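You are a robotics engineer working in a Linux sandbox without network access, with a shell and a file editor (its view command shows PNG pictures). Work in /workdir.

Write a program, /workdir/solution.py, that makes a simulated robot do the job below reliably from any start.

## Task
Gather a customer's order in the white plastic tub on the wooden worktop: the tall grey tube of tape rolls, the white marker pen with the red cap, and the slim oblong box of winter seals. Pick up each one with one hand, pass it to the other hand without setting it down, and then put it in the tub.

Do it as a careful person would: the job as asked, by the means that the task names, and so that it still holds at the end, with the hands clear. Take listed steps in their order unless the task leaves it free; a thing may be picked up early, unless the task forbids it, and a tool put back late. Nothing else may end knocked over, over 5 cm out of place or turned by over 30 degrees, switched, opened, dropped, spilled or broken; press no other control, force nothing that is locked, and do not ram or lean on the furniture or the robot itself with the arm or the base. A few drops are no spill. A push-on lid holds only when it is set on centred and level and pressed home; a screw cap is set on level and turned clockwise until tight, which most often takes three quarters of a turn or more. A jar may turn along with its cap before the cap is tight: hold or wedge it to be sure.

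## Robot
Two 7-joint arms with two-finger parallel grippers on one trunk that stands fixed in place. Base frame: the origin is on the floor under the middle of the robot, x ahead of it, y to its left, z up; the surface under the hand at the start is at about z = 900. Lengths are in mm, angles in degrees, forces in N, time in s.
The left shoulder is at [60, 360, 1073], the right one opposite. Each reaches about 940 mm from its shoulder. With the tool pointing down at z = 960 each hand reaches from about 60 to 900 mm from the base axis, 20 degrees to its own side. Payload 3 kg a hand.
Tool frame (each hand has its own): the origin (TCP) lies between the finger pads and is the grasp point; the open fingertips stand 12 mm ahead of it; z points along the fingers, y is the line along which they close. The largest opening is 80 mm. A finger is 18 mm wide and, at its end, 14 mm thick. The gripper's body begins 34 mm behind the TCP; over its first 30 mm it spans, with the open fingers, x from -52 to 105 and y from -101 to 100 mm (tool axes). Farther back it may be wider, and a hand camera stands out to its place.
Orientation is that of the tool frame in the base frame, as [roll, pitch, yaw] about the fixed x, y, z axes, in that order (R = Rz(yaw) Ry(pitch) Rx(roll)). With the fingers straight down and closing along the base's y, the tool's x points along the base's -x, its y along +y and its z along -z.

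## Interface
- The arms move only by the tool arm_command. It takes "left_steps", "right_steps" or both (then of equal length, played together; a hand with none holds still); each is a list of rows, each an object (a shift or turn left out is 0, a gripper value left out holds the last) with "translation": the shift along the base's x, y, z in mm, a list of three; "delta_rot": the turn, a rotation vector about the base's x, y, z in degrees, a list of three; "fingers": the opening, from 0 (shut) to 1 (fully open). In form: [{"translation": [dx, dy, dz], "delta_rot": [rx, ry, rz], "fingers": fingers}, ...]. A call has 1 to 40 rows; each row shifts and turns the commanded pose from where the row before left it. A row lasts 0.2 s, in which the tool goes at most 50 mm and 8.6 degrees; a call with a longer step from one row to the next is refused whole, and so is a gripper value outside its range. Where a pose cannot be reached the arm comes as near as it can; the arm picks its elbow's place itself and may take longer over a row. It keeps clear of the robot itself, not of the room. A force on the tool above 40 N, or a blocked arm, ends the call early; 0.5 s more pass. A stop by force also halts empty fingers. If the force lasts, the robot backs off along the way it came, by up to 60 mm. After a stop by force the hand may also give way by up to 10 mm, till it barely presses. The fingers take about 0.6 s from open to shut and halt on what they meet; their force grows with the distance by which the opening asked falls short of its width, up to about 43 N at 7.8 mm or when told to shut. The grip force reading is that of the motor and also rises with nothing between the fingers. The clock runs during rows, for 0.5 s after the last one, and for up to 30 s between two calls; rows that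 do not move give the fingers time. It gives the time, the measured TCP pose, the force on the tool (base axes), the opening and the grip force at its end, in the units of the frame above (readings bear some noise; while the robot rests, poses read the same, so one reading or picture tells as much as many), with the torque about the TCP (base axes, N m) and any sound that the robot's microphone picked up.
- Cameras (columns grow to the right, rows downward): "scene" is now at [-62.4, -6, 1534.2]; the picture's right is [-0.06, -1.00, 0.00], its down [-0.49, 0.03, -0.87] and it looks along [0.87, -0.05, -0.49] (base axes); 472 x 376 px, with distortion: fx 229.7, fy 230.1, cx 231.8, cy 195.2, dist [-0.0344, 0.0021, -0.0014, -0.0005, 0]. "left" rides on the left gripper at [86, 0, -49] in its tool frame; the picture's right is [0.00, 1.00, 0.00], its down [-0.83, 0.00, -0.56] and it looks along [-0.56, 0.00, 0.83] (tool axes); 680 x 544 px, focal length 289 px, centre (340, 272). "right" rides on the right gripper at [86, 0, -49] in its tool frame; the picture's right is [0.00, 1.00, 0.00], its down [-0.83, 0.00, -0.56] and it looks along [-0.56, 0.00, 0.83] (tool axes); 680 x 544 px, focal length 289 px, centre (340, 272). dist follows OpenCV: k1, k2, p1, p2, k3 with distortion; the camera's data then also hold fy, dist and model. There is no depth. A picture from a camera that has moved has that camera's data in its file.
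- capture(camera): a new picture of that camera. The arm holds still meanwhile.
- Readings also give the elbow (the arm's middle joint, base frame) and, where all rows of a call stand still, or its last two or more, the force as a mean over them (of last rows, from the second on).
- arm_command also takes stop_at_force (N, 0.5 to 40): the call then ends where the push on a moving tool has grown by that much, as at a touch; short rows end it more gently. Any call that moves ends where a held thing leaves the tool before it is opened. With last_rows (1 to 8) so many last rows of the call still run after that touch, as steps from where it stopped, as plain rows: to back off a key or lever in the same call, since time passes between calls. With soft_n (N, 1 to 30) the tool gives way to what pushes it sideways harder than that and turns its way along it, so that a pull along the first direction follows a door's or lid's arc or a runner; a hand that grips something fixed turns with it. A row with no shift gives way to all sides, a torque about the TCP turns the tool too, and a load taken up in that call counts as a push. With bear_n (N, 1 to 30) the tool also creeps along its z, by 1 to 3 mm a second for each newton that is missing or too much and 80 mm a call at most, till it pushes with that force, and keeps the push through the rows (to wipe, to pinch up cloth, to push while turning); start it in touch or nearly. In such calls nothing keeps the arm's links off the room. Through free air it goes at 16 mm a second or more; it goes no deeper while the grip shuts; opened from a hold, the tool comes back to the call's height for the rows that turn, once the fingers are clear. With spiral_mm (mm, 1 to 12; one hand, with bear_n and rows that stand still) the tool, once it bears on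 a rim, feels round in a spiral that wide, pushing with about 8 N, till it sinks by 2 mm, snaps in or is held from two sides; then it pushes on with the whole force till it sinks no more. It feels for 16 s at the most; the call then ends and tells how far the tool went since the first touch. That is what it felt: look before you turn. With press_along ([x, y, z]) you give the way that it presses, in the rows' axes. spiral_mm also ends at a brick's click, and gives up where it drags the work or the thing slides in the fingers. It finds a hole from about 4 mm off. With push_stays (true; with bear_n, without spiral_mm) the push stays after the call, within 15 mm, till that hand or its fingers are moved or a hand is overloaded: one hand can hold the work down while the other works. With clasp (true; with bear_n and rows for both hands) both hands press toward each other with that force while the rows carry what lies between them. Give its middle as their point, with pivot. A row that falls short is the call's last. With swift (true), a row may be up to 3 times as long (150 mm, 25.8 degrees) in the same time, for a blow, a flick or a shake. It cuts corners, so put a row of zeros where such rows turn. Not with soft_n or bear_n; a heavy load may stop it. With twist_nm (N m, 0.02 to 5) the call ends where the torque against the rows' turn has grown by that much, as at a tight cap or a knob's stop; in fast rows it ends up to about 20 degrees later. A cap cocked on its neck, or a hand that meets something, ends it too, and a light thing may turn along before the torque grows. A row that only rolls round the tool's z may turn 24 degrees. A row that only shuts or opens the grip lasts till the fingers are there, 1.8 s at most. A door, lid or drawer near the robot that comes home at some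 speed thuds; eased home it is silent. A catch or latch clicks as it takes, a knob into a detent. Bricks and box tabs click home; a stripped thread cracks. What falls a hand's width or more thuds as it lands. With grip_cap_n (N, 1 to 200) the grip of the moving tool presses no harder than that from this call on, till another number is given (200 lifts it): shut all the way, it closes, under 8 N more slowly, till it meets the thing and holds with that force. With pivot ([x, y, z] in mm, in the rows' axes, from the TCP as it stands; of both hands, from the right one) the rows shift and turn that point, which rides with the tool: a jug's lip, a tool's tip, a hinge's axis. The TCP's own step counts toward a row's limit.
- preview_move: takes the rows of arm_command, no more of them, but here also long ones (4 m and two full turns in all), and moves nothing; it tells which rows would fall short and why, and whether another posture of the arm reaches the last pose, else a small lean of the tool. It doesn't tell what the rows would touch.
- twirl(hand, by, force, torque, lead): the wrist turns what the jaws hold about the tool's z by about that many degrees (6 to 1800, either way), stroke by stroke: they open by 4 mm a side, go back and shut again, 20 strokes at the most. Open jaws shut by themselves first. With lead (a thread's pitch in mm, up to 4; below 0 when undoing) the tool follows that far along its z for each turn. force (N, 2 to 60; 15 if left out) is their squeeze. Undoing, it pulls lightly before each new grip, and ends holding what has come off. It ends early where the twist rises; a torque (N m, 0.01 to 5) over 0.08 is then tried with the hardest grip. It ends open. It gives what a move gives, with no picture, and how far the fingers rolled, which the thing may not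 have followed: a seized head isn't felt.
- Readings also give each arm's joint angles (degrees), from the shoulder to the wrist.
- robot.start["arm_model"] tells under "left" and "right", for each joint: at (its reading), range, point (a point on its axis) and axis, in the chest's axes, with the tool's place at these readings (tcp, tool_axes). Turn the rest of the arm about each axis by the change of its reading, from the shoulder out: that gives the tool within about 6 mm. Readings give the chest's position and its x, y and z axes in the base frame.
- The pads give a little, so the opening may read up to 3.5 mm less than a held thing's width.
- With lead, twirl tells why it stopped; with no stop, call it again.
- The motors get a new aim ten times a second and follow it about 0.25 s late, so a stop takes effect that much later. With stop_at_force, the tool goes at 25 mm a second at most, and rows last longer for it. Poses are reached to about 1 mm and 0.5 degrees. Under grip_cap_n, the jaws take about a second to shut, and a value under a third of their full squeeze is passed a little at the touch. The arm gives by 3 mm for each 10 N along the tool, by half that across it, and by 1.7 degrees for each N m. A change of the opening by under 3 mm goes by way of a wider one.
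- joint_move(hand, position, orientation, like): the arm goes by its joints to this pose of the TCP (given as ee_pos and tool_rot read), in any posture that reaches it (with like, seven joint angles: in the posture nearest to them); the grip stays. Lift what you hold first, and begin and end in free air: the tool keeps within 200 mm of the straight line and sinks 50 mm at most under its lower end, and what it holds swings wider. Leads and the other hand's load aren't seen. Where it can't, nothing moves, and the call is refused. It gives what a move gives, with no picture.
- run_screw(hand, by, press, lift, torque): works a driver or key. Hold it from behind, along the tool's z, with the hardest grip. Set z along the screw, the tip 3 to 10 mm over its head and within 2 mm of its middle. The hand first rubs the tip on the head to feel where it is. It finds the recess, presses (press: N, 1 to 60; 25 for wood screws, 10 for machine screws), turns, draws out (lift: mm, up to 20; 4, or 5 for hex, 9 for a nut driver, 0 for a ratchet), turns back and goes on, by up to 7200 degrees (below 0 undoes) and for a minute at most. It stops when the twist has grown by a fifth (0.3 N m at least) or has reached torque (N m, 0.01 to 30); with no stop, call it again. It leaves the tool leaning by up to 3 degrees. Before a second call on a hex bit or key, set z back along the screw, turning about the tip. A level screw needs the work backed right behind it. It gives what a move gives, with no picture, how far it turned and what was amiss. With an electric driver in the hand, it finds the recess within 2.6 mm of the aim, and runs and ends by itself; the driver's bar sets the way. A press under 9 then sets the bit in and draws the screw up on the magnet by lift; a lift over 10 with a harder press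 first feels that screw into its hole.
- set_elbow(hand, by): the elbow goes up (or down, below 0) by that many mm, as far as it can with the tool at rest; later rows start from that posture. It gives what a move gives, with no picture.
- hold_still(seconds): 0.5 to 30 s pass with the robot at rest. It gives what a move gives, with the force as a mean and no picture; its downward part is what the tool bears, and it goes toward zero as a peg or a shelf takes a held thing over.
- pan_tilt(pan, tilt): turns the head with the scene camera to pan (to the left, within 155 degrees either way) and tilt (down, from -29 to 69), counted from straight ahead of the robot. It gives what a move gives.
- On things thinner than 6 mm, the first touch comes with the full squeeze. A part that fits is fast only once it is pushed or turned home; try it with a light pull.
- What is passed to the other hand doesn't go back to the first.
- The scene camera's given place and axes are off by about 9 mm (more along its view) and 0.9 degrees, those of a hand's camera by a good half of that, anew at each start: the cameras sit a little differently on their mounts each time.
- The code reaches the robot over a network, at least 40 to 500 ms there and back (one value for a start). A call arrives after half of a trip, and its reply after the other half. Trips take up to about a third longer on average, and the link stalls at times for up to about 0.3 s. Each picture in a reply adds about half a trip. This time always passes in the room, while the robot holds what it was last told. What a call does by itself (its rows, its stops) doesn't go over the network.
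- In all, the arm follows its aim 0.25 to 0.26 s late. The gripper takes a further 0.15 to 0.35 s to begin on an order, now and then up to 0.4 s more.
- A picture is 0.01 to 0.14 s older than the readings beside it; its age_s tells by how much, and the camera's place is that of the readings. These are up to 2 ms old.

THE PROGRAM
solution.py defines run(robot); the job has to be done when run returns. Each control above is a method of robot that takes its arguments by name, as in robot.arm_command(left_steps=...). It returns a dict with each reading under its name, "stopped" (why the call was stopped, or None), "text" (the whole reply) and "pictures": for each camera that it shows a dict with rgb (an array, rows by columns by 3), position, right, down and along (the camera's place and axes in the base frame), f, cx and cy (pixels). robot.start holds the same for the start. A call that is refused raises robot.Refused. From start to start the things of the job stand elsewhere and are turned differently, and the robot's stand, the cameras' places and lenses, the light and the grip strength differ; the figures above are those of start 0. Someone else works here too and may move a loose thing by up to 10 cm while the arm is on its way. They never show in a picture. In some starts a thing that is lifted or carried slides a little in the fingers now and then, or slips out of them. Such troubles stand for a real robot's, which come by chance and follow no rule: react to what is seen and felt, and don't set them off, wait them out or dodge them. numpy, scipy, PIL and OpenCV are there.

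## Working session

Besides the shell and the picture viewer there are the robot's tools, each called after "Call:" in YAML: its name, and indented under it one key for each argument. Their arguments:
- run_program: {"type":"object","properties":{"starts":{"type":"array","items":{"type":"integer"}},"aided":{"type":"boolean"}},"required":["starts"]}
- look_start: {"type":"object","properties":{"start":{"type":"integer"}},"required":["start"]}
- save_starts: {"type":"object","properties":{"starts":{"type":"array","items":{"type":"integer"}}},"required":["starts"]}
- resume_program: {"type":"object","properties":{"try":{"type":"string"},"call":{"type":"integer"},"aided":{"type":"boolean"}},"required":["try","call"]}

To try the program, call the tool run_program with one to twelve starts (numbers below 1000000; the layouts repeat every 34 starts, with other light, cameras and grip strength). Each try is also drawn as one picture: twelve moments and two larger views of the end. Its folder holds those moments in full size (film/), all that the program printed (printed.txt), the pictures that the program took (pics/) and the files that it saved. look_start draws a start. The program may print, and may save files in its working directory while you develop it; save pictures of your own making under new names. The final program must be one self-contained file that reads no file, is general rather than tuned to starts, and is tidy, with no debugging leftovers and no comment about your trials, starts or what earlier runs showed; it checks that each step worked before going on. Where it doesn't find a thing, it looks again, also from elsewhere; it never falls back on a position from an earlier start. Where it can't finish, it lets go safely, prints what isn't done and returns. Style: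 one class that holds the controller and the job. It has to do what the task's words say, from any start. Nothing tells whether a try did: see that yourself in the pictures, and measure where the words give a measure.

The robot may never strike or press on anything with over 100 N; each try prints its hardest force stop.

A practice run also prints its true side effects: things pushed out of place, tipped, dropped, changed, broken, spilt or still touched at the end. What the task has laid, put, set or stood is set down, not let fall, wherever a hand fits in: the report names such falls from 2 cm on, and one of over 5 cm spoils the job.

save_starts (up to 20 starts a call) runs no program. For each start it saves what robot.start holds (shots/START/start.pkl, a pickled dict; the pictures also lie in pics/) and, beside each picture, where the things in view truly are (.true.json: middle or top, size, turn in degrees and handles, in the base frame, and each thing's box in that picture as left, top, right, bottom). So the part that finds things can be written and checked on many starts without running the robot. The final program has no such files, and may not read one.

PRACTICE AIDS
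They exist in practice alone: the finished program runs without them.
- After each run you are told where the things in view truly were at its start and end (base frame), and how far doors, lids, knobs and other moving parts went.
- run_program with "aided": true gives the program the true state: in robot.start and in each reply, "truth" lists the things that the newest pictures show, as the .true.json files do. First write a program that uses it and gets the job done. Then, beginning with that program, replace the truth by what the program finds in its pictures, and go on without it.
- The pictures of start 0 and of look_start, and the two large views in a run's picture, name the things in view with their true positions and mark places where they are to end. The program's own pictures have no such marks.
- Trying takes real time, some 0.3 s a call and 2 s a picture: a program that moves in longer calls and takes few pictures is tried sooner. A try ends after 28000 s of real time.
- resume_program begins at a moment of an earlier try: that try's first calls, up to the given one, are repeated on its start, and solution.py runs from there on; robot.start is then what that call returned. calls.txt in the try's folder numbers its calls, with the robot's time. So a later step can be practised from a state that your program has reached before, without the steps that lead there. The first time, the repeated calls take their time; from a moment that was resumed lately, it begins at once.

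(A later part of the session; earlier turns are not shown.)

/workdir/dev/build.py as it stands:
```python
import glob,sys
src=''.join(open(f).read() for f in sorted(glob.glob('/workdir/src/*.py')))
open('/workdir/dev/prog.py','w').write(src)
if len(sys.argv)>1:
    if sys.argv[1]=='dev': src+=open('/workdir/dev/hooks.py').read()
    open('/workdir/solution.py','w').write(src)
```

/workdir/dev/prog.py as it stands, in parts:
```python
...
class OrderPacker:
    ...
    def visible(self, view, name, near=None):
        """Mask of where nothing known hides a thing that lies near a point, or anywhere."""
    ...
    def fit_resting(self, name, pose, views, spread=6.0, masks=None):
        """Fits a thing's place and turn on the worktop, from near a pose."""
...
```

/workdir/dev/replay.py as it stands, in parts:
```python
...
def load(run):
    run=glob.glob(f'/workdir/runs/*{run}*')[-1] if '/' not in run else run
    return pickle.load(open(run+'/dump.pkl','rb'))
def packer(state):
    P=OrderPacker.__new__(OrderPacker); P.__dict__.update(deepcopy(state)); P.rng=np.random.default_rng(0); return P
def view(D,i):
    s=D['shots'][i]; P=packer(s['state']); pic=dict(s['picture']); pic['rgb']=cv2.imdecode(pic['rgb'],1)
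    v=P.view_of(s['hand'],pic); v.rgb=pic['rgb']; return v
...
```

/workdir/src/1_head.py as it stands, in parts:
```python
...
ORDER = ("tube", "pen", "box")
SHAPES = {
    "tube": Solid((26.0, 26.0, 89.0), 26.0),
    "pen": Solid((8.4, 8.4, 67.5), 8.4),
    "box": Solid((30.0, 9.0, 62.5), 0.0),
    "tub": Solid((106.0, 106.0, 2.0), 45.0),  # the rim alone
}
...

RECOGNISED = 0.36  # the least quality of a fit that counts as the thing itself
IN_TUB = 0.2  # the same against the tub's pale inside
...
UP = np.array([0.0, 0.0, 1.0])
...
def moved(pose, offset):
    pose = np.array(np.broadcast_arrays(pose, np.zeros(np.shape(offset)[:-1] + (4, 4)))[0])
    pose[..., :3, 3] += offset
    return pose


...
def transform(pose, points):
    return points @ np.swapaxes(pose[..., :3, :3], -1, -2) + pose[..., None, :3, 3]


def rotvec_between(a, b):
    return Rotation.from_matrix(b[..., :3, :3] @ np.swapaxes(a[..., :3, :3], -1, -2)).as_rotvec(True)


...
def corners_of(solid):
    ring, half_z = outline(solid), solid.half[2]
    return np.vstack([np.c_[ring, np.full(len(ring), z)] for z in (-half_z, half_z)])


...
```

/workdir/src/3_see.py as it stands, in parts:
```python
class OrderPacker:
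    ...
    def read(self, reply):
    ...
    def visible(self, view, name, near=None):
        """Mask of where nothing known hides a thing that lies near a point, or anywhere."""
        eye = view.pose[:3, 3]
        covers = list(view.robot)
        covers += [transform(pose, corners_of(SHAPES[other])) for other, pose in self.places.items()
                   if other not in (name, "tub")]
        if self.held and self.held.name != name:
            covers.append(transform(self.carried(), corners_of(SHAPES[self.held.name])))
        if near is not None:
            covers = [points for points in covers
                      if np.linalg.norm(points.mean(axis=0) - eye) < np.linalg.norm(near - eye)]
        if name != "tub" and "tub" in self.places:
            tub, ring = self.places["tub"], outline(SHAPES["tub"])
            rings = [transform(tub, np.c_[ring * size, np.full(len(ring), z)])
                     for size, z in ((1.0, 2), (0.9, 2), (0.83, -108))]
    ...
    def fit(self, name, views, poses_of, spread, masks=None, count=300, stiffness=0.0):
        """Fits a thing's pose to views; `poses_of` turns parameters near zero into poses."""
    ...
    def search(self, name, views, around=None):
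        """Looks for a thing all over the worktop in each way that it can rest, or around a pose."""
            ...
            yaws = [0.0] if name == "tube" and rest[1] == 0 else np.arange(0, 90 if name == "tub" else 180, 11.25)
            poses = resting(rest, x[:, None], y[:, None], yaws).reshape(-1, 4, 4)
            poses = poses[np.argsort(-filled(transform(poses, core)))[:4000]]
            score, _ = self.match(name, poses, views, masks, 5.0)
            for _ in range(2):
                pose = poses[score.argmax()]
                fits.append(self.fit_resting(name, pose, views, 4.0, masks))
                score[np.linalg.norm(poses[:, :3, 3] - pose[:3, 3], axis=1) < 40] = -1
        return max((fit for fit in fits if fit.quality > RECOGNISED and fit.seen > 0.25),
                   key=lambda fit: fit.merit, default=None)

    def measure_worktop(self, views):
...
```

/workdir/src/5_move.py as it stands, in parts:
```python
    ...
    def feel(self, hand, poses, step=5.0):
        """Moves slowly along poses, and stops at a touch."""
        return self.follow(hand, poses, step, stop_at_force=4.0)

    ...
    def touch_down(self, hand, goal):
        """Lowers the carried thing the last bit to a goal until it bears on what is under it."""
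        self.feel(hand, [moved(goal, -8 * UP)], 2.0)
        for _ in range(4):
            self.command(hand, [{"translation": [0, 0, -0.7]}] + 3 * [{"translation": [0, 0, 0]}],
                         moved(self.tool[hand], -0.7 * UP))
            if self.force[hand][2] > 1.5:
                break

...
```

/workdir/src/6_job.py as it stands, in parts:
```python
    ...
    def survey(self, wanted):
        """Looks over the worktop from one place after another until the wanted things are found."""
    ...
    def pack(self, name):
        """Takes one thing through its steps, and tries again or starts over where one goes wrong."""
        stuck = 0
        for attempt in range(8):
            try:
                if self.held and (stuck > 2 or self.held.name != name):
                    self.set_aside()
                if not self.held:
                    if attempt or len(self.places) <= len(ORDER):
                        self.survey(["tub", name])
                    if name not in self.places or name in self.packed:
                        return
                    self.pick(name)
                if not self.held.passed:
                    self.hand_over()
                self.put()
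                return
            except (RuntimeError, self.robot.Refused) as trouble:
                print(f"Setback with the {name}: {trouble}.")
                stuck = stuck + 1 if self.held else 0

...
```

```bash
cd /workdir && cat runs/012_start7/log.txt | grep -v "try " | cut -c1-190 | head -230
```

```text
   0.0 c0   == survey
   4.7 c6   search tub [2, 3] q0.76 s0.73 [ 739.7  370.9 1008. ] err [-1.3 -0.1  0. ] 0
   4.7 c6   search tube [2, 3] q0.41 s0.91 [ 639.2 -226.6  989. ] err [-0.8 -0.6  0. ] 0
   4.7 c6   search pen [2, 3] q0.57 s1.00 [ 577.5 -106.9  909. ] err [-0.5  0.1  0. ] -0
   4.7 c6   search box [2, 3] q0.52 s1.00 [ 864.  -154.3  930. ] err [-2.  -2.3  0. ] -1
   4.7 c6   == pick tube
   4.7 c6   packing tube right 0.0 0.7 [50.2 34.   0.6 -0.  -0.1 13.7 17.5  8.9]
  29.7 c11    fit tube [4] q0.59 s1.00 err [2.6 0.3 0. ] 0
  29.7 c11    near tube [4] q0.62 s0.85 [ 642.8 -225.6  989. ] err [2.8 0.4 0. ] 0
  29.7 c11    fit pen [4] q0.93 s1.00 err [5.1 0.7 0. ] -1
  29.7 c11    near pen [4] q0.94 s1.00 [ 583.1 -106.1  909. ] err [5.1 0.9 0. ] -1
  29.7 c11    fit box [4] q0.82 s0.68 err [7.6 1.  0. ] -1 BIG
  29.7 c11    near box [4] q0.82 s0.68 [ 873.7 -151.1  930. ] err [7.7 0.9 0. ] -1 BIG
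  37.8 c14  gap right 0 -> 52.2 F [-0.5, -0.5, 0.7] at [ 642.4 -225.5 1055.8]
  39.2 c16    fit tube [5] q0.69 s0.72 err [ 4.1  0.6 -0.2] 1
  39.2 c16    fit tube [5] q0.53 s0.84 err [  7.    0.9 -25.2] 1 BIG
  39.2 c16  hold True change [-3.2  0.2  0.4] [-0.1  1.   0.2]
  39.2 c16  == hand_over
  39.2 c16  plan_pass 2.1 [ 665.9 -291.9 1005.1] [15.  98.6 -7.8] [ 687.4 -155.2  993.4] [-14.3 -97.4 -17.6]
  55.0 c22    fit tube [6, 7] q0.72 s0.82 err [ 0.6 -5.2 -2.9] 2
  55.0 c22    fit tube [6, 7] q0.72 s0.82 err [ 0.6 -5.1 -3. ] 2
  55.0 c22  hold True change [-0.1  0.3 -5. ] [ 0.   0.3 -0.1]
  61.4 c26    fit tube [8, 9] q0.64 s0.83 err [ 0.4 -6.  -3.3] 0
  61.4 c26    fit tube [8, 9] q0.65 s0.81 err [ 0.2 -5.6 -2.3] -1
  61.4 c26  hold True change [ 1.3 -0.3 -1.1] [-0.1 -1.6 -0.1]
  65.7 c27  gap left 0 -> 52.3 F [1.0, 0.6, -0.6] at [ 686.8 -160.8  995. ]
  67.3 c28  gap right 76 -> 76.1 F [-0.1, -0.5, 0.7] at [ 667.3 -292.  1005.7]
  68.9 c29  == put
  75.7 c31  plan_put tube left 3.1 [45.9 35.7 -4.3 -0.4  3.7 14.  18.  12.7]
  95.9 c38    fit tube [10, 11] q0.29 s0.73 err [-1.1 -1.5 -1.6] 1
  95.9 c38    fit tube [10, 11] q0.34 s0.70 err [-2.1 -1.2  7.8] 2 BIG
  95.9 c38  hold True change [ -3.1   1.  -13.8] [-0.2  2.3  0.2]
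  95.9 c38    fit tub [10, 11] q0.69 s0.84 err [ 0.7 -0.5  0. ] 0
  95.9 c38    near tub [10, 11] q0.69 s0.84 [ 742.1  370.9 1008. ] err [ 1.1 -0.1  0. ] 1
  95.9 c38    fit pen [10, 11] q0.63 s0.58 err [ 1.4 -0.6  0. ] -1
  95.9 c38    near pen [10, 11] q0.63 s0.58 [ 579.3 -107.7  909. ] err [ 1.3 -0.7  0. ] -1
  95.9 c38    fit box [10, 11] q0.75 s0.24 err [2.8 1.1 0. ] -0
  95.9 c38    near box [10, 11] q0.40 s0.35 [ 860.4 -114.   930. ] err [-5.6 38.   0. ] 0 BIG
  95.9 c38  plan_put tube left 3.1 [43.  33.6 -4.5 -0.5  5.3 14.1 18.1 14. ]
 111.1 c42  STOP stopped in row 4 (left hand): the force on the tool changed by as much as was asked; the commanded pose now li [[-0.2, -0.3, 0.6]]
 116.6 c45  gap left 76 -> 76.0 F [0.0, -0.5, 0.8] at [ 771.9  401.2 1060. ]
 119.6 c49  in tub tube [12, 13] q0.25 s0.92 [779.2 399.9 993.3] err [ 0.2 -2.1  0.3] 1 180 [904.0, 1082.0]
 119.6 c49  == pick pen
 119.6 c49  packing pen right 0.0 0.1 [-33.  -26.8 -15.4 -11.4  33.7  -0.4  17.8   3.2]
 137.8 c54    fit pen [14] q0.85 s1.00 err [4.2 3.8 0. ] -1
 137.8 c54    near pen [14] q0.85 s1.00 [ 582.1 -103.3  909. ] err [4.1 3.7 0. ] -1
 145.8 c58  gap right 0 -> 16.0 F [0.1, -0.1, 1.3] at [600.3 -67.4 916.1]
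 147.2 c60    fit pen [15] q0.87 s0.74 err [ 5.9  7.6 -1.3] -1 BIG
 147.2 c60    fit pen [15] q0.88 s0.74 err [ 5.8  7.8 -3.4] -0 BIG
 147.2 c60  hold True change [-6.2 -0.4  3.5] [-0.1  3.2  0.7]
 147.2 c60  == hand_over
 147.2 c60  plan_pass 2.6 [ 694.5 -164.7  990. ] [  1.3  40.4 -91.5] [ 691.2  -81.3 1009.1] [  3.2 -94.1 -33.6]
 154.1 c62  STOP stopped in row 16 (right hand): the held thing left the tool; the commanded pose is now the measured one [[0.3, 0.0, -0.6]]
 155.3 c63  !! hand_over RuntimeError('the pen slipped out')
 155.3 c63  == survey
 165.3 c73    fit tub [16, 17] q0.71 s0.72 err [-1.2  0.1  0. ] 0
 165.3 c73    near tub [16, 17] q0.73 s0.63 [ 739.9  370.5 1008. ] err [-1.1 -0.5  0. ] -0
 165.3 c73    fit box [16, 17] q0.52 s1.00 err [-3.1 -2.   0. ] -0
 165.3 c73    near box [16, 17] q0.52 s1.00 [ 863.3 -154.1  930. ] err [-2.7 -2.1  0. ] -0
 165.3 c73  search tube [16, 17] q0.48 s0.34 [901.5 440.9 926. ] err [122.5  38.9 -67. ] 90 BIG
 165.3 c73  search pen [16, 17] q0.86 s1.00 [613.4 -99.1 909. ] err [ 4.4 -1.1  0. ] -1
 165.3 c73  == pick pen
 165.3 c73  packing pen right 0.1 0.1 [-24.8  33.2 -13.   14.9 -49.   -1.   16.8   1.6]
 202.2 c78    fit pen [18] q0.94 s1.00 err [ 5.8 -1.   0. ] -0
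 202.2 c78    near pen [18] q0.96 s1.00 [610.9 -98.8 909. ] err [ 1.9 -0.8  0. ] -0
 208.6 c81  gap right 0 -> 16.1 F [0.2, 1.3, 0.1] at [ 654.1 -101.   915.9]
 210.0 c82  !! pick RuntimeError('the pen slipped out')
 210.0 c82  == survey
 218.3 c90    fit tub [19, 20] q0.71 s0.73 err [-1.1  0.   0. ] 0
 218.3 c90    near tub [19, 20] q0.79 s0.49 [ 739.7  371.2 1008. ] err [-1.3  0.2  0. ] 1
 218.3 c90    fit box [19, 20] q0.53 s1.00 err [ 7.  -1.9  0. ] 1 BIG
 218.3 c90    near box [19, 20] q0.53 s1.00 [ 873.3 -153.9  930. ] err [ 7.3 -1.9  0. ] 2 BIG
 218.3 c90    fit tube [19, 20] q0.49 s0.40 err [123.   38.1 -67. ] 90 BIG
 218.3 c90    near tube [19, 20] q0.37 s0.39 [907.9 492.8 926. ] err [128.9  90.8 -67. ] 90 BIG
 218.3 c90  search pen [19, 20] q0.87 s1.00 [618.  -98.2 909. ] err [ 5.  -1.2  0. ] -0
 218.3 c90  == pick pen
 218.3 c90  packing pen right 0.0 0.1 [-33.4 -25.6 -15.  -11.6  30.5  -1.2  16.6  -1.6]
 255.6 c95    fit pen [21] q0.95 s1.00 err [ 5.6 -1.   0. ] 0
 255.6 c95    near pen [21] q0.94 s1.00 [618.8 -98.1 909. ] err [ 5.8 -1.1  0. ] 0
 263.5 c99  gap right 0 -> 16.0 F [-0.9, -0.8, 0.1] at [659.4 -99.2 915.8]
 264.9 c101   fit pen [22] q0.93 s0.76 err [ 7.2 -1.5 -7.2] -0 BIG
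 264.9 c101   fit pen [22] q0.95 s0.76 err [14.4 -1.7 -4.9] -0 BIG
 264.9 c101 hold True change [-2.6  0.1  6.2] [-0.1 -0.9 -0.1]
 264.9 c101 == set_down
 270.2 c103 STOP stopped in row 9 (right hand): the force on the tool changed by as much as was asked; the commanded pose now l [[0.5, -0.4, -0.5]]
 273.2 c105 gap right 38 -> 38.2 F [0.3, -1.0, 0.2] at [659.7 -99.3 923.1]
 276.4 c107 !! pick RuntimeError('the pen has slid to the fingertips')
 276.4 c107 == survey
 282.8 c113   fit tub [23, 24] q0.71 s0.73 err [-1.4  0.   0. ] 1
 282.8 c113   near tub [23, 24] q0.77 s0.49 [ 739.1  371.2 1008. ] err [-1.9  0.2  0. ] 0
 282.8 c113   fit box [23, 24] q0.53 s1.00 err [ 7.  -1.6  0. ] 1 BIG
 282.8 c113   near box [23, 24] q0.53 s1.00 [ 872.8 -153.6  930. ] err [ 6.8 -1.6  0. ] 1
 282.8 c113   fit tube [23, 24] q0.50 s0.40 err [122.7  38.8 -67. ] 90 BIG
 282.8 c113   near tube [23, 24] q0.49 s0.41 [901.8 440.8 926. ] err [122.8  38.8 -67. ] 90 BIG
 282.8 c113 search pen [23, 24] q0.87 s1.00 [618.5 -97.7 909. ] err [ 3.5 -1.7  0. ] -0
 282.8 c113 == pick pen
 282.8 c113 packing pen right 0.0 0.1 [-25.2  32.4 -13.   15.  -46.3  -0.9  17.7   1.7]
 319.7 c118   fit pen [25] q0.96 s1.00 err [ 5.7 -1.6  0. ] -0
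 319.7 c118   near pen [25] q0.96 s1.00 [620.7 -97.6 909. ] err [ 5.7 -1.6  0. ] -0
 327.2 c122 gap right 0 -> 16.2 F [0.4, -0.1, -0.1] at [661.2 -98.5 915.5]
 328.6 c124   fit pen [26] q0.92 s0.76 err [ 7.8 -1.1 -8. ] -0 BIG
 328.6 c124   fit pen [26] q0.85 s0.83 err [ 12.7  -1.1 -12.5] 0 BIG
 328.6 c124 hold True change [-3.4  0.1  7.7] [ 0.   0.5 -0.2]
 328.6 c124 == set_down
 338.7 c129 gap right 40 -> 40.1 F [-0.5, -0.5, -0.9] at [663.6 -99.8 914.2]
 342.2 c131 !! pick RuntimeError('the pen has slid to the fingertips')
 342.2 c131 == survey
 352.2 c141   fit tub [27, 28] q0.72 s0.72 err [-1.2 -0.4  0. ] -0
 352.2 c141   near tub [27, 28] q0.79 s0.48 [ 739.5  370.9 1008. ] err [-1.5 -0.1  0. ] -0
 352.2 c141   fit box [27, 28] q0.52 s1.00 err [ 7.5 -1.9  0. ] 1 BIG
 352.2 c141   near box [27, 28] q0.52 s1.00 [ 873.4 -153.9  930. ] err [ 7.4 -1.9  0. ] 1 BIG
 352.2 c141   fit tube [27, 28] q0.49 s0.40 err [123.2  39.  -67. ] 90 BIG
 352.2 c141   near tube [27, 28] q0.37 s0.41 [909.5 488.  926. ] err [130.5  86.  -67. ] 90 BIG
 352.2 c141 search pen [27, 28] q0.86 s1.00 [621.2 -98.2 909. ] err [ 4.2 -1.2  0. ] -0
 352.2 c141 == pick pen
 352.2 c141 packing pen right 0.0 0.1 [-27.8  32.3 -11.5  15.7 -50.1  -0.6  17.    0.6]
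 389.1 c146   fit pen [29] q0.96 s1.00 err [ 5.8 -1.1  0. ] 0
 389.1 c146   near pen [29] q0.96 s1.00 [620.  -98.1 909. ] err [ 3.  -1.1  0. ] 0
 396.7 c150 gap right 0 -> 16.1 F [-0.4, -0.5, 0.5] at [ 662.9 -100.   915.1]
 398.1 c152   fit pen [30] q0.90 s0.74 err [10.5 -1.2 -2.4] -0 BIG
 398.1 c152   fit pen [30] q0.94 s0.75 err [14.4 -1.1 -5.8] -0 BIG
 398.1 c152 hold True change [-5.   0.5  2.3] [-0.1  2.   0.4]
 398.1 c152 == hand_over
 398.1 c152 plan_pass 2.0 [734.3 -12.9 973.7] [ -8.9  58.4 -80.7] [ 704.4   60.6 1008.1] [ 34.6 -80.3 -48.5]
 404.1 c154 STOP stopped in row 11 (right hand): the held thing left the tool; the commanded pose is now the measured one [[0.5, -0.5, -0.8]]
 405.4 c155 !! hand_over RuntimeError('the pen slipped out')
 405.4 c155 == survey
 412.6 c161   fit tub [31, 32] q0.72 s0.71 err [-1.  -0.1  0. ] 1
 412.6 c161   near tub [31, 32] q0.80 s0.48 [ 739.5  370.8 1008. ] err [-1.5 -0.2  0. ] 0
 412.6 c161   fit box [31, 32] q0.54 s1.00 err [ 6.8 -2.1  0. ] 1 BIG
 412.6 c161   near box [31, 32] q0.54 s1.00 [ 872.8 -154.1  930. ] err [ 6.8 -2.1  0. ] 1 BIG
 412.6 c161   fit tube [31, 32] q0.49 s0.40 err [123.2  39.3 -67. ] 90 BIG
 412.6 c161   near tube [31, 32] none
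 412.6 c161 search pen [31, 32] q0.74 s1.00 [665.4 -28.  909. ] err [ 4.4 -3.   1. ] 0
 412.6 c161 == pick pen
 412.6 c161 packing pen right 0.1 0.1 [-32.4 -26.6 -14.5 -12.5  38.9   0.4  17.7   0.5]
 452.6 c168   fit pen [33] q0.91 s1.00 err [ 5.  -3.5  1. ] -0
 452.6 c168   near pen [33] q0.92 s1.00 [665.9 -28.4 909. ] err [ 4.9 -3.4  1. ] -0
 460.1 c172 gap right 0 -> 15.9 F [0.3, -0.7, 0.2] at [700.8 -50.1 915.6]
 461.4 c174   fit pen [34] q0.97 s0.73 err [ 9.3 -6.6 -4. ] -1 BIG
 461.4 c174   fit pen [34] q0.99 s0.76 err [13.  -8.7 -5. ] -1 BIG
 461.4 c174 hold True change [-5.4 -0.4  3.8] [-0.2  0.9  0.6]
 461.4 c174 == hand_over
 461.4 c174 plan_pass 2.1 [ 691.6   -2.2 1000.2] [-13.8  57.4 -80.7] [ 682.6   77.8 1032.4] [  8.9 -86.6 -49.2]
 471.3 c180   fit pen [35, 36] q0.79 s0.87 err [  0.2 -10.1  -6.1] -2 BIG
 471.3 c180   fit pen [35, 36] q0.79 s0.87 err [  0.1 -10.   -6.1] -2 BIG
 471.3 c180 hold True change [-1.3  0.2 -2.2] [-0.1  0.1  0.1]
 476.9 c184   fit pen [37, 38] q0.85 s0.86 err [ 0.4 -8.3 -5.3] -1 BIG
 476.9 c184   fit pen [37, 38] q0.84 s0.87 err [ 0.5 -8.1 -5.1] -1 BIG
 476.9 c184 hold True change [1.9 0.4 0.5] [ 0.1  0.1 -0.2]
 480.9 c185 gap left 0 -> 17.5 F [3.2, -0.6, 0.5] at [ 681.1   77.7 1032.6]
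 482.3 c186 gap right 40 -> 39.8 F [-1.0, 0.2, -0.6] at [ 690.5   -2.8 1000.3]
 484.0 c187 == put
 490.0 c189 plan_put pen left 1.2 [-35.1 -26.7 -14.3  -9.7  50.8   0.2  18.5  -0.1]
 503.5 c197   fit pen [39, 40] q0.39 s0.63 err [ 3.8  1.4 -4.8] 3
 503.5 c197   fit pen [39, 40] q0.39 s0.62 err [ 4.2  1.3 -3.9] 4
 503.5 c197 hold True change [-1.5  0.5 -4.3] [ 0.2 -0.   0.1]
 503.5 c197   fit tub [39, 40] q0.72 s0.92 err [0.  0.1 0. ] 1
 503.5 c197   near tub [39, 40] q0.74 s0.78 [ 740.7  370.6 1008. ] err [-0.3 -0.4  0. ] 0
 503.5 c197   fit box [40] q0.80 s0.73 err [1.7 2.2 0. ] 0
 503.5 c197   near box [40] q0.80 s0.73 [ 867.7 -149.8  930. ] err [1.7 2.2 0. ] 0
 503.5 c197   fit tube [39, 40] q0.51 s0.24 err [124.4  59.3 -67. ] 90 BIG
 503.5 c197   near tube [39, 40] none
 503.5 c197 plan_put pen left 1.8 [-31.8 -19.9 -14.   -9.   62.4  -0.8  17.4   1.2]
 511.4 c201   fit pen [41, 42] q0.43 s0.65 err [ 3.2  1.7 -4.3] 2
 511.4 c201   fit pen [41, 42] q0.43 s0.65 err [ 3.2  1.7 -4.2] 2
 511.4 c201 hold True change [-0.6  0.1 -0.3] [0.1 0.3 0.1]
 511.4 c201   fit tub [41, 42] q0.74 s0.93 err [-0.8 -0.2  0. ] 0
 511.4 c201   near tub [41, 42] q0.77 s0.77 [ 740.6  371.2 1008. ] err [-0.4  0.2  0. ] 1
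 511.4 c201   fit box [42] q0.81 s0.73 err [1.7 2.1 0. ] 0
 511.4 c201   near box [42] q0.81 s0.73 [ 867.7 -149.8  930. ] err [1.7 2.2 0. ] 0
 511.4 c201   fit tube [41, 42] q0.56 s0.25 err [124.5  66.1 -67. ] 90 BIG
 511.4 c201   near tube [41, 42] q0.53 s0.27 [904.8 478.4 926. ] err [125.8  76.4 -67. ] 90 BIG
 511.4 c201 plan_put pen left 1.1 [-32.3 -19.5 -14.1 -10.1  70.4  -0.6  17.3   1.1]
 527.4 c205 STOP stopped in row 10 (left hand): the force on the tool changed by as much as was asked; the commanded pose now l [[-0.1, 0.5, -0.1]]
 530.4 c207 gap left 42 -> 41.4 F [-0.1, 0.7, 0.0] at [ 680.8  329.2 1007.7]
 533.6 c211 in tub pen [43, 44] none 89 [903.0, 972.0]
 533.6 c211 == pick box
 533.6 c211 packing box right 1.2 0.0 [22.9  1.8 -0.7 -0.1  8.7  0.9 17.6  1.5]
 560.5 c216   fit box [45] q0.78 s1.00 err [0.3 0.6 0. ] 0
 560.5 c216   near box [45] q0.78 s1.00 [ 866.3 -151.5  930. ] err [0.3 0.5 0. ] 0
 568.3 c220 gap right 0 -> 17.4 F [0.2, -0.3, 0.8] at [ 874.3 -185.3  940.1]
 569.8 c222   fit box [46] q0.86 s0.74 err [ 2.   2.5 -5.1] -1
 569.8 c222   fit box [46] q0.86 s0.74 err [ 1.6  2.6 -5.1] -1
 569.8 c222 hold True change [-2.5 -0.5  3. ] [-0.   4.9 -0.3]
 569.8 c222 == hand_over
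 569.8 c222 plan_pass 3.8 [ 632.2 -205.9 1050.4] [ 18.7  10.1 -97.7] [ 663.5 -130.9 1030.8] [-35.6 -93.1   8.2]
 583.0 c228   fit box [47, 48] q0.79 s0.70 err [0.  0.  1.3] 0
 583.0 c228   fit box [47, 48] q0.80 s0.67 err [-0.1  0.5  2.2] 1
 583.0 c228 hold True change [ 2.3  0.1 -5.1] [-0.  -2.3 -0.2]
 589.2 c232   fit box [49, 50] q0.82 s0.64 err [ 0.1 -0.5  0.6] 0
 589.2 c232   fit box [49, 50] q0.82 s0.65 err [-0.  -0.6  1.4] 0
 589.2 c232 hold True change [ 0.5 -0.2  0.5] [-0.1  0.3  0.1]
 593.6 c233 gap left 0 -> 17.4 F [-1.3, 2.1, 0.9] at [ 664.6 -132.5 1039.1]
 595.0 c234 gap right 41 -> 41.4 F [0.2, 0.2, -1.3] at [ 634.7 -205.5 1050.2]
 596.6 c235 == put
 600.6 c237 plan_put box left 0.0 [21.1  2.8 -0.6 -0.1  8.2  0.8 17.1  2. ]
 605.8 c239 STOP stopped in row 12 (left hand): the held thing left the tool; the commanded pose is now the measured one [[-0.4, 0.8, 1.1]]
 607.1 c240 !! put RuntimeError('the box slipped out')
 607.1 c240 == survey
 614.4 c246   fit tub [51, 52] q0.71 s0.69 err [-1.2 -0.3  0. ] 0
 614.4 c246   near tub [51, 52] q0.79 s0.47 [ 739.9  370.7 1008. ] err [-1.1 -0.3  0. ] -0
 614.4 c246   fit tube [51, 52] q0.44 s0.34 err [127.   72.3 -67. ] 90 BIG
 614.4 c246   near tube [51, 52] q0.39 s0.35 [908.2 469.1 926. ] err [128.2  67.1 -67. ] 90 BIG
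 614.4 c246 search pen [51, 52] none
 614.4 c246 search box [51, 52] q0.55 s1.00 [761.5 -35.6 909. ] err [ 8.5 -2.6  0. ] -0 BIG
 614.4 c246 == pick box
 614.4 c246 packing box right 0.1 0.0 [-18.2  39.4  -2.   -0.9  21.3   1.1  17.3   1.4]
 646.9 c251   fit box [53] q0.92 s1.00 err [1.9 0.7 0. ] -0
 646.9 c251   near box [53] q0.92 s1.00 [754.9 -32.3 909. ] err [1.9 0.7 0. ] -1
 655.3 c255 gap right 0 -> 58.6 F [0.6, -0.9, -0.4] at [743.  -64.8 916. ]
 656.9 c257   fit box [54] q0.87 s0.77 err [ 1.6  2.4 -0.2] -1
 656.9 c257   fit box [54] q0.88 s0.76 err [1.2 1.9 0.1] -1
 656.9 c257 hold True change [-1.1 -0.9  1.7] [ 0.1 -0.8 -0.1]
 656.9 c257 == hand_over
 656.9 c257 plan_pass 5.9 [663.7 -87.1 990.2] [-32.4  64.2 -69.5] [ 690.7  -15.3 1018.3] [-34.1 -83.1 -44. ]
 663.7 c260 set_elbow right 25.7902622432307 [-8.5, 34.3, 27.0, 91.6, 32.3, 70.4, -71.2]
 668.0 c264   fit box [55, 56] q0.66 s0.74 err [ 0.9 -0.4  0.5] 1
 668.0 c264   fit box [55, 56] q0.67 s0.74 err [ 0.7 -0.8  0.4] 0
 668.0 c264 hold True change [ 2.1  0.9 -2.1] [ 0.   1.2 -0.8]
 674.3 c268   fit box [57, 58] q0.66 s0.69 err [ 0.4 -0.9  0.3] 0
 674.3 c268   fit box [57, 58] q0.65 s0.71 err [-0.2 -2.   0.1] 1
 674.3 c268 hold True change [ 0.6  0.1 -0.3] [ 0.3 -0.   0.4]
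 677.8 c269 gap left 0 -> 17.6 F [-0.6, -0.4, -0.5] at [ 690.8  -19.3 1014.6]
 679.2 c270 gap right 83 -> 80.0 F [-1.1, -0.1, -0.8] at [665.2 -87.8 987.3]
 680.8 c271 == put
 685.7 c273 plan_put box left 0.4 [-18.5  39.7  -1.7  -0.8  22.9   1.1  17.4   1.2]
 703.3 c279   fit box [59, 60] q0.40 s0.69 err [ 0.9 -0.   0.9] -0
 703.3 c279   fit box [59, 60] q0.39 s0.69 err [1.  0.4 1.1] 3
 703.3 c279 hold True change [ 1.4  0.9 -1.9] [-0.2 -0.5  0.1]
```

```bash
cd /workdir && python3 - <<'EOF'
import re
def sub(f,a,b):
    s=open(f).read(); assert s.count(a)==1,(f,a,s.count(a)); open(f,'w').write(s.replace(a,b))
sub('src/3_see.py','''        covers += [transform(pose, corners_of(SHAPES[other])) for other, pose in self.places.items()
                   if other not in (name, "tub")]
''','''        covers += [transform(pose, corners_of(SHAPES[other])) for other, pose in self.places.items()
                   if other != "tub" and (other != name or near is None and other in self.packed)]
''')
sub('src/3_see.py','''        return max((fit for fit in fits if fit.quality > RECOGNISED and fit.seen > 0.25),
                   key=lambda fit: fit.merit, default=None)
''','''        least_seen = 0.45 if around is None else 0.25
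        return max((fit for fit in fits if fit.quality > RECOGNISED and fit.seen > least_seen),
                   key=lambda fit: fit.merit, default=None)
''')
sub('src/5_move.py','self.feel(hand, [moved(goal, -8 * UP)], 2.0)','self.feel(hand, [moved(goal, -16 * UP)], 2.0)')
sub('src/6_job.py','''                        self.survey(["tub", name])''','''                        self.survey(("tub",) + ORDER)''')
EOF
python3 dev/build.py dev && cat > dev/t_search.py <<'EOF'
"""re-run the whole-worktop searches of recorded runs"""
from replay import *
import os
for run in sorted(sum((glob.glob(f'/workdir/runs/{p}*') for p in sys.argv[1:]),[])):
    D=load(run)
    for e in D['events']:
        if e['kind']!='search' or e['around'] is not None: continue
        if os.environ.get('N') and e['name']!=os.environ['N']: continue
        P=packer(e['state']); vs=[view(D,i) for i in e['views']]; n=e['name']
        f=P.search(n,vs); t=e['truth'].get(n); o=e.get('fit')
        d=lambda f: 'none' if not f else f'q{f.quality:.2f} s{f.seen:.2f} '+(f'e{np.linalg.norm((f.pose[:3,3]-t["centre"])[:2]):.0f}' if t else str(f.pose[:3,3]))
        print(run[-12:],e['views'],n,'packed' if n in P.packed else '','new',d(f),'| old',d(o),flush=True)
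EOF
cd dev && export OPENBLAS_NUM_THREADS=1 && (timeout 500 python3 t_search.py 012_start7 012_start21 > f1.txt & timeout 500 python3 t_search.py 012_start25 012_start28 012_start29 012_start9 008 > f2.txt; wait); cat f1.txt f2.txt
```

```text
/012_start21 [2, 3] tub  new q0.89 s1.00 e0 | old q0.89 s1.00 e0
/012_start21 [2, 3] tube  new q0.68 s1.00 e0 | old q0.68 s1.00 e0
/012_start21 [2, 3] pen  new q0.97 s1.00 e2 | old q0.89 s1.00 e2
/012_start21 [2, 3] box  new q0.82 s0.90 e0 | old q0.82 s0.90 e0
/012_start21 [36, 37] tube packed new none | old none
/012_start21 [36, 37] pen packed new none | old none
/012_start21 [36, 37] box packed new none | old none
s/012_start7 [2, 3] tub  new q0.76 s0.72 e1 | old q0.76 s0.73 e1
s/012_start7 [2, 3] tube  new q0.41 s0.91 e1 | old q0.41 s0.91 e1
s/012_start7 [2, 3] pen  new q0.40 s1.00 e2 | old q0.57 s1.00 e1
s/012_start7 [2, 3] box  new q0.52 s1.00 e4 | old q0.52 s1.00 e3
s/012_start7 [16, 17] tube packed new none | old q0.48 s0.34 e129
s/012_start7 [16, 17] pen  new q0.80 s1.00 e1 | old q0.86 s1.00 e5
s/012_start7 [19, 20] pen  new q0.80 s1.00 e1 | old q0.87 s1.00 e5
s/012_start7 [23, 24] pen  new q0.80 s1.00 e2 | old q0.87 s1.00 e4
s/012_start7 [27, 28] pen  new q0.80 s1.00 e1 | old q0.86 s1.00 e4
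s/012_start7 [31, 32] pen  new q0.63 s1.00 e6 | old q0.74 s1.00 e5
s/012_start7 [51, 52] pen packed new none | old none
s/012_start7 [51, 52] box  new q0.55 s1.00 e9 | old q0.55 s1.00 e9
s/012_start7 [65, 66] pen packed new none | old none
s/012_start7 [65, 66] box packed new none | old none
s/012_start7 [68, 69] tube  new none | old q0.41 s0.34 e139
s/012_start7 [68, 69] pen packed new none | old none
s/012_start7 [68, 69] box packed new none | old none
s/012_start7 [71, 72] tube  new none | old q0.48 s0.38 e129
s/012_start7 [71, 72] pen packed new none | old none
s/012_start7 [71, 72] box packed new none | old none
s/012_start7 [74, 75] tube  new none | old none
s/012_start7 [74, 75] pen packed new none | old q0.42 s0.39 e273
s/012_start7 [74, 75] box packed new none | old none
s/012_start7 [76, 77] tube  new none | old none
s/012_start7 [76, 77] pen  new none | old none
s/012_start7 [76, 77] box packed new none | old none
s/012_start7 [78, 79] tube  new none | old q0.37 s0.29 e996
s/012_start7 [78, 79] pen  new none | old none
s/012_start7 [78, 79] box packed new none | old none
s/012_start7 [80, 81] tube  new none | old none
s/012_start7 [80, 81] pen  new none | old q0.41 s0.42 e275
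s/012_start7 [80, 81] box packed new none | old none
s/012_start7 [82, 83] tube  new none | old none
s/012_start7 [82, 83] pen  new none | old none
s/012_start7 [82, 83] box packed new none | old none
s/012_start7 [84, 85] tube  new none | old q0.37 s0.30 e994
s/012_start7 [84, 85] pen  new none | old none
s/012_start7 [84, 85] box packed new none | old none
s/012_start7 [86, 87] tube  new none | old none
s/012_start7 [86, 87] pen  new none | old q0.41 s0.41 e276
s/012_start7 [86, 87] box packed new none | old none
s/012_start7 [88, 89] tube  new none | old none
s/012_start7 [88, 89] pen  new none | old none
s/012_start7 [88, 89] box packed new none | old none
s/012_start7 [90, 91] tube  new none | old q0.37 s0.28 e992
s/012_start7 [90, 91] pen  new none | old none
s/012_start7 [90, 91] box packed new none | old none
s/012_start7 [92, 93] tube  new none | old q0.43 s0.34 e146
s/012_start7 [92, 93] pen  new none | old none
s/012_start7 [92, 93] box packed new none | old none
s/012_start7 [95, 96] tube  new none | old none
s/012_start7 [95, 96] pen  new none | old q0.41 s0.40 e275
s/012_start7 [95, 96] box packed new none | old none
s/012_start7 [97, 98] tube  new none | old none
s/012_start7 [97, 98] pen  new none | old none
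s/012_start7 [97, 98] box packed new none | old none
s/012_start7 [99, 100] tube  new none | old q0.37 s0.31 e987
s/012_start7 [99, 100] pen  new none | old none
s/012_start7 [99, 100] box packed new none | old none
s/012_start7 [101, 102] tube  new none | old q0.48 s0.42 e129
s/012_start7 [101, 102] pen  new none | old none
s/012_start7 [101, 102] box packed new none | old none
s/012_start7 [103, 104] tube  new none | old none
s/012_start7 [103, 104] pen  new none | old none
s/012_start7 [103, 104] box packed new none | old none
s/012_start7 [105, 106] tube  new none | old q0.39 s0.28 e996
s/012_start7 [105, 106] pen  new none | old none
s/012_start7 [105, 106] box packed new none | old none
s/012_start7 [107, 108] tube  new none | old none
s/012_start7 [107, 108] pen  new none | old none
s/012_start7 [107, 108] box packed new none | old none
s/012_start7 [111, 112] tube  new none | old none
s/012_start7 [111, 112] pen packed new none | old q0.40 s0.41 e275
s/012_start7 [111, 112] box packed new none | old none
s/012_start7 [113, 114] tube  new none | old none
s/012_start7 [113, 114] box packed new none | old none
s/012_start7 [115, 116] tube  new none | old none
s/012_start7 [115, 116] pen  new none | old none
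s/012_start7 [115, 116] box packed new none | old none
s/012_start7 [117, 118] tube  new none | old none
s/012_start7 [117, 118] pen  new none | old none
s/012_start7 [117, 118] box packed new none | old none
s/012_start7 [119, 120] tube  new none | old none
s/012_start7 [119, 120] pen  new none | old none
s/012_start7 [119, 120] box packed new none | old none
s/012_start7 [123, 124] tube packed new none | old q0.44 s0.38 e144
s/012_start7 [123, 124] pen  new none | old none
s/012_start7 [123, 124] box packed new none | old none
s/012_start7 [125, 126] tube  new none | old none
s/012_start7 [125, 126] pen  new none | old none
s/012_start7 [125, 126] box packed new none | old none
s/012_start7 [127, 128] tube  new none | old none
s/012_start7 [127, 128] pen  new none | old none
s/012_start7 [127, 128] box packed new none | old none
s/012_start7 [129, 130] tube  new none | old none
s/012_start7 [129, 130] pen  new none | old none
s/012_start7 [129, 130] box packed new none | old none
s/012_start7 [133, 134] tube  new none | old q0.45 s0.37 e145
s/012_start7 [133, 134] pen packed new none | old none
s/012_start7 [133, 134] box packed new none | old none
/008_start16 [2, 3] tub  new q0.89 s0.68 e1 | old q0.89 s0.68 e1
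/008_start16 [2, 3] tube  new q0.53 s0.72 e1 | old q0.53 s0.72 e1
/008_start16 [2, 3] pen  new q0.76 s1.00 e2 | old q0.76 s1.00 e5
/008_start16 [2, 3] box  new q0.76 s1.00 e1 | old q0.76 s1.00 e1
/008_start16 [6, 7] tube  new q0.53 s0.82 e1 | old q0.53 s0.82 e1
/008_start16 [40, 41] tube packed new none | old none
/008_start16 [40, 41] pen packed new none | old none
/008_start16 [40, 41] box packed new none | old none
/008_start17 [2, 3] tub  new q0.84 s0.63 e2 | old q0.84 s0.63 e2
/008_start17 [2, 3] tube  new q0.60 s0.96 e0 | old q0.60 s0.96 e0
/008_start17 [2, 3] pen  new q0.87 s1.00 e2 | old q0.84 s1.00 e2
/008_start17 [2, 3] box  new q0.81 s1.00 e2 | old q0.81 s1.00 e2
/008_start17 [37, 38] tube packed new none | old none
/008_start17 [37, 38] pen packed new none | old none
/008_start17 [37, 38] box packed new none | old none
/008_start22 [2, 3] tub  new q0.63 s0.73 e5 | old q0.63 s0.73 e5
/008_start22 [2, 3] tube  new q0.57 s0.82 e2 | old q0.57 s0.82 e2
/008_start22 [2, 3] pen  new q0.87 s1.00 e3 | old q0.79 s1.00 e3
/008_start22 [2, 3] box  new q0.64 s1.00 e3 | old q0.64 s1.00 e3
/008_start22 [17, 18] tube packed new none | old none
/008_start22 [39, 40] tube packed new none | old none
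/008_start22 [39, 40] pen packed new none | old none
/008_start22 [39, 40] box packed new none | old none
/008_start50 [2, 3] tub  new q0.95 s0.68 e0 | old q0.95 s0.68 e0
/008_start50 [2, 3] tube  new q0.62 s0.74 e1 | old q0.62 s0.74 e1
/008_start50 [2, 3] pen  new q0.95 s1.00 e1 | old q0.87 s1.00 e0
/008_start50 [2, 3] box  new q0.84 s1.00 e1 | old q0.84 s1.00 e1
/008_start50 [36, 37] tube packed new none | old none
/008_start50 [36, 37] pen packed new none | old none
/008_start50 [36, 37] box packed new none | old none
/012_start25 [2, 3] tub  new q0.87 s0.85 e4 | old q0.87 s0.85 e4
/012_start25 [2, 3] tube  new q0.47 s0.96 e3 | old q0.49 s0.96 e2
/012_start25 [2, 3] pen  new q0.92 s1.00 e4 | old q0.89 s1.00 e4
/012_start25 [2, 3] box  new q0.77 s0.86 e4 | old q0.77 s0.86 e4
/012_start25 [36, 37] tube packed new none | old none
/012_start25 [36, 37] pen packed new none | old none
/012_start25 [36, 37] box packed new none | old none
/012_start28 [2, 3] tub  new q0.75 s0.78 e2 | old q0.76 s0.78 e2
/012_start28 [2, 3] tube  new q0.67 s0.96 e1 | old q0.67 s0.96 e1
/012_start28 [2, 3] pen  new q0.99 s1.00 e3 | old q0.93 s1.00 e3
/012_start28 [2, 3] box  new q0.86 s1.00 e3 | old q0.86 s1.00 e3
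/012_start28 [36, 37] tube packed new none | old none
/012_start28 [36, 37] pen packed new none | old none
/012_start28 [36, 37] box packed new none | old none
/012_start29 [2, 3] tub  new q0.59 s0.71 e1 | old q0.59 s0.71 e1
/012_start29 [2, 3] tube  new q0.65 s1.00 e2 | old q0.65 s1.00 e1
/012_start29 [2, 3] pen  new q0.67 s1.00 e3 | old q0.68 s1.00 e3
/012_start29 [2, 3] box  new q0.75 s1.00 e3 | old q0.75 s1.00 e3
/012_start29 [34, 35] tube packed new none | old none
/012_start29 [34, 35] pen packed new none | old none
/012_start29 [34, 35] box packed new none | old none
s/012_start9 [2, 3] tub  new q0.80 s0.86 e1 | old q0.80 s0.86 e1
s/012_start9 [2, 3] tube  new q0.60 s0.80 e2 | old q0.60 s0.80 e2
s/012_start9 [2, 3] pen  new q0.89 s0.85 e1 | old q0.90 s0.82 e2
s/012_start9 [2, 3] box  new q0.82 s0.92 e1 | old q0.82 s0.92 e1
s/012_start9 [38, 39] tube packed new none | old none
s/012_start9 [38, 39] pen packed new none | old none
s/012_start9 [38, 39] box packed new none | old none
```

```bash
cd /workdir/dev && export OPENBLAS_NUM_THREADS=1 && python3 replay.py 012_start7 2 3 && python3 - <<'EOF'
from replay import *
D=load('012_start7')
vs=[view(D,i) for i in (2,3)]
P=packer(D['shots'][4]['state'])
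print({h:(m[:3,3],rotvec_between(np.eye(4),m)) for h,m in P.mount.items()}, P.wood)
for n in ORDER:
    for v in vs:
        f=P.fit_resting(n,P.places[n],[v]); print(n,f'q{f.quality:.2f} s{f.seen:.2f}',f.pose[:3,3]-D['shots'][2]['truth'][n]['centre'])
EOF
```

```text
{'left': (array([-1.9,  3.7, -3. ]), array([-0.1, -0.2, -0.4])), 'right': (array([-1.6, -5.9,  3. ]), array([0.2, 0. , 0.1]))} {'left': array([0.5, 0.2], dtype=float32), 'right': array([0.5, 0.2], dtype=float32)}
tube q0.56 s0.82 [-1.2 -1.1  0. ]
tube q0.66 s1.00 [ 5.6 -1.   0. ]
pen q1.01 s1.00 [-0.9 -0.2  0. ]
pen q0.99 s1.00 [ 7.3 -0.7  0. ]
box q0.83 s1.00 [-2.4 -0.8  0. ]
box q0.86 s1.00 [ 9.6 -1.5  0. ]
```

View /workdir/pics/replay.png

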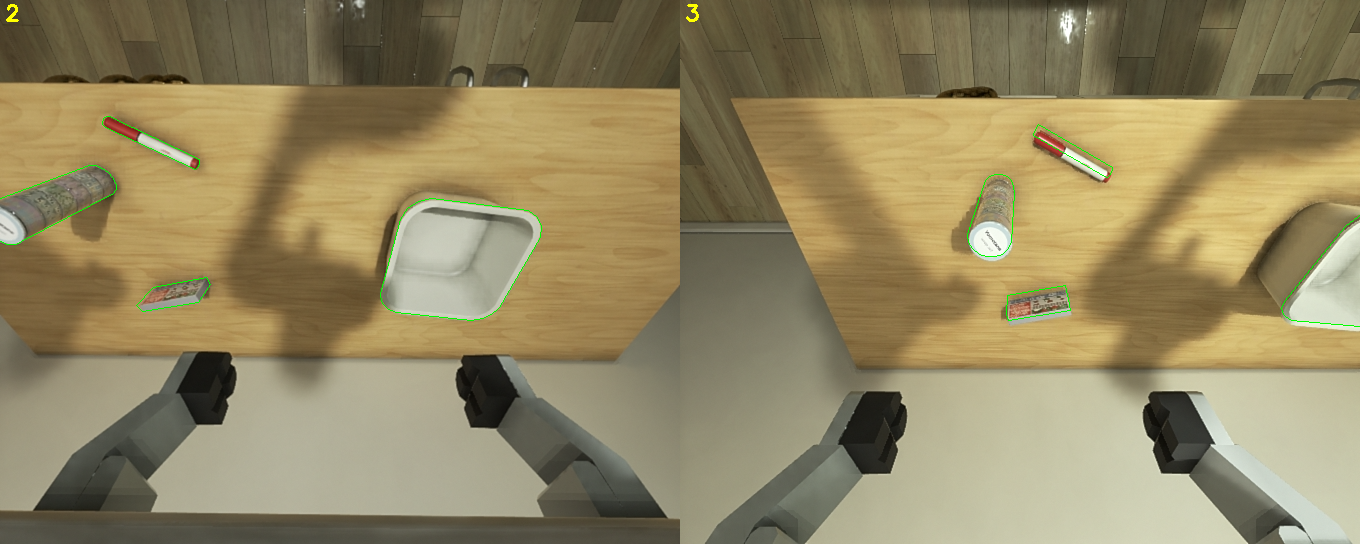

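```bash
cd /workdir/dev && export OPENBLAS_NUM_THREADS=1 && cat > t_phantom.py <<'EOF'
"""qualities of real and false matches, joint and view by view"""
from replay import *
import prog,os
prog.RECOGNISED=0.0
for run in sorted(sum((glob.glob(f'/workdir/runs/{p}*') for p in sys.argv[1:]),[])):
    D=load(run); k=0
    for e in D['events']:
        if e['kind']!='search' or e['around'] is not None or e['name']=='tub': continue
        k+=1
        if k>36: break
        P=packer(e['state']); vs=[view(D,i) for i in e['views']]; n=e['name']
        f=P.search(n,vs); t=e['truth'].get(n)
        if not f: print(run[-12:],e['views'],n,'none'); continue
        ms=[P.visible(v,n) for v in vs]
        fs=[P.fit_resting(n,f.pose,[v],4.0,[m]) for v,m in zip(vs,ms)]
        E=np.linalg.norm((f.pose[:3,3]-t['centre'])[:2]) if t else 999
        print(run[-12:],e['views'],n,'REAL ' if E<15 else 'false',f'q{f.quality:.2f} s{f.seen:.2f}','each',[f'q{g.quality:.2f} s{g.seen:.2f}' for g in fs],f'd{np.linalg.norm((fs[0].pose-fs[1].pose)[:3,3]):.0f}',f.pose[:3,3],flush=True)
EOF
(timeout 550 python3 t_phantom.py 012_start7 012_start21 009 > f1.txt & timeout 550 python3 t_phantom.py 012_start25 012_start28 012_start29 012_start9 008 007 > f2.txt; wait); cat f1.txt f2.txt | grep false | sort -k6 -r | head -30; cat f1.txt f2.txt | grep REAL | sort -k6 | head -20; cat f1.txt f2.txt | grep -c none
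```

```text
s/012_start7 [76, 77] tube false q0.20 s0.63 each ['q0.41 s0.55', 'q0.05 s0.28'] d26 [ 706.5 -604.   926. ]
s/012_start7 [82, 83] tube false q0.20 s0.61 each ['q0.43 s0.55', 'q0.04 s0.41'] d23 [ 689.5 -605.5  926. ]
s/012_start7 [71, 72] tube false q0.19 s0.47 each ['q0.44 s0.38', 'q0.02 s0.26'] d20 [1019.8 -609.2  926. ]
s/012_start7 [80, 81] box false q0.19 s0.46 each ['q0.32 s0.56', 'q0.03 s0.13'] d18 [1096.3 -580.7  930. ]
s/012_start7 [74, 75] box false q0.18 s0.46 each ['q0.40 s0.39', 'q0.02 s0.27'] d9 [1030.6 -610.2  930. ]
s/012_start7 [74, 75] tube false q0.17 s0.48 each ['q0.40 s0.41', 'q0.02 s0.27'] d10 [1020.8 -609.   926. ]
s/012_start7 [68, 69] tube false q0.17 s0.47 each ['q0.42 s0.36', 'q0.02 s0.27'] d11 [1016.4 -609.5  926. ]
s/012_start7 [80, 81] tube false q0.17 s0.46 each ['q0.37 s0.39', 'q0.05 s0.27'] d25 [1039.3 -608.5  926. ]
s/012_start7 [16, 17] tube false q0.17 s0.45 each ['q0.42 s0.33', 'q0.02 s0.26'] d17 [1016.6 -609.   926. ]
s/012_start7 [78, 79] box false q0.09 s0.48 each ['q0.23 s0.57', 'q0.16 s0.19'] d18 [1097.   418.7  962.5]
s/012_start7 [51, 52] pen false q0.08 s1.00 each ['q0.18 s1.00', 'q0.26 s1.00'] d11 [787.2 -40.2 908.6]
/012_start21 [36, 37] box false q0.06 s0.48 each ['q0.05 s0.46', 'q0.03 s0.20'] d0 [1075.9 -488.7  962.5]
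/012_start21 [36, 37] tube false q0.03 s0.54 each ['q0.03 s0.48', 'q0.03 s0.59'] d12 [1056.   -43.5  989. ]
s/012_start7 [2, 3] pen REAL  q0.40 s1.00 each ['q1.01 s1.00', 'q0.99 s1.00'] d8 [ 580.2 -107.8  908.6]
s/012_start7 [2, 3] tube REAL  q0.41 s0.91 each ['q0.56 s0.82', 'q0.66 s1.00'] d7 [ 639.  -226.5  989. ]
s/012_start7 [2, 3] box REAL  q0.52 s1.00 each ['q0.83 s1.00', 'q0.86 s1.00'] d12 [ 863.1 -154.1  930. ]
s/012_start7 [51, 52] box REAL  q0.55 s1.00 each ['q0.83 s1.00', 'q0.84 s1.00'] d11 [761.5 -35.6 909. ]
s/012_start7 [31, 32] pen REAL  q0.63 s1.00 each ['q0.99 s1.00', 'q1.02 s1.00'] d9 [666.  -28.4 908.6]
/012_start21 [2, 3] tube REAL  q0.68 s1.00 each ['q0.73 s1.00', 'q0.75 s1.00'] d3 [735.7 -73.2 989. ]
s/012_start7 [27, 28] pen REAL  q0.80 s1.00 each ['q0.99 s1.00', 'q1.00 s1.00'] d9 [616.8 -98.  908.6]
s/012_start7 [16, 17] pen REAL  q0.80 s1.00 each ['q0.99 s1.00', 'q1.01 s1.00'] d8 [608.2 -98.9 908.6]
s/012_start7 [19, 20] pen REAL  q0.80 s1.00 each ['q0.99 s1.00', 'q1.01 s1.00'] d8 [612.9 -98.  908.6]
s/012_start7 [23, 24] pen REAL  q0.80 s1.00 each ['q0.99 s1.00', 'q1.01 s1.00'] d8 [614.2 -97.5 908.6]
/012_start21 [2, 3] box REAL  q0.82 s0.90 each ['q0.86 s0.81', 'q0.89 s1.00'] d4 [ 695.  -146.3  930. ]
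/012_start21 [2, 3] pen REAL  q0.97 s1.00 each ['q1.03 s1.00', 'q1.00 s1.00'] d2 [556.9 -15.4 908.6]
17Traceback (most recent call last):
  File "/workdir/dev/t_phantom.py", line 8, in <module>
    if e['kind']!='search' or e['around'] is not None or e['name']=='tub': continue
                              ~^^^^^^^^^^
KeyError: 'around'
```

```bash
cd /workdir && sed -i 's/^RECOGNISED = 0.36/RECOGNISED = 0.28/' src/1_head.py && python3 dev/build.py dev && python3 -c "import ast;ast.parse(open('solution.py').read())"
```

```text
(no output)
```

Call:
run_program:
  starts: [28]
  aided: true

```text
start 28: the program ran to its end; ended at 351 s after 153 calls; force stops 0; side effects: none; picture: runs/013_start28/film.png
truly, at the start (base frame, mm): tape tube middle [717.0, -5.0, 989.0], turned -6.0 degrees; white tub middle [883.0, 223.0, 955.0], turned -111.0 degrees; marker pen middle [599.0, 242.0, 909.0], turned 79.0 degrees; half-size winter seal box middle [921.0, -225.0, 930.0], turned 102.0 degrees
truly, at the end (base frame, mm): tape tube middle [920.0, 196.0, 993.0], turned 42.0 degrees; white tub middle [883.0, 223.0, 955.0], turned -111.0 degrees; marker pen middle [798.0, 186.0, 968.0], turned -168.0 degrees; half-size winter seal box middle [855.0, 257.0, 966.0], turned 143.0 degrees
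truly, parts that move: top drawer slides from 0 (shut) to 475 (open) mm: 0 at the start, 0 to 0 on the way, 0 at the end; second drawer slides from 0 (shut) to 475 (open) mm: 0 at the start, 0 to 0 on the way, 0 at the end; right stock cupboard door turns from 0 (shut) to 108 (open) degrees: 0 at the start, 0 to 0 on the way, 0 at the end
All three things were passed and are in the tub.
time 349.6 pics 38 calls 153 cpu 109
```

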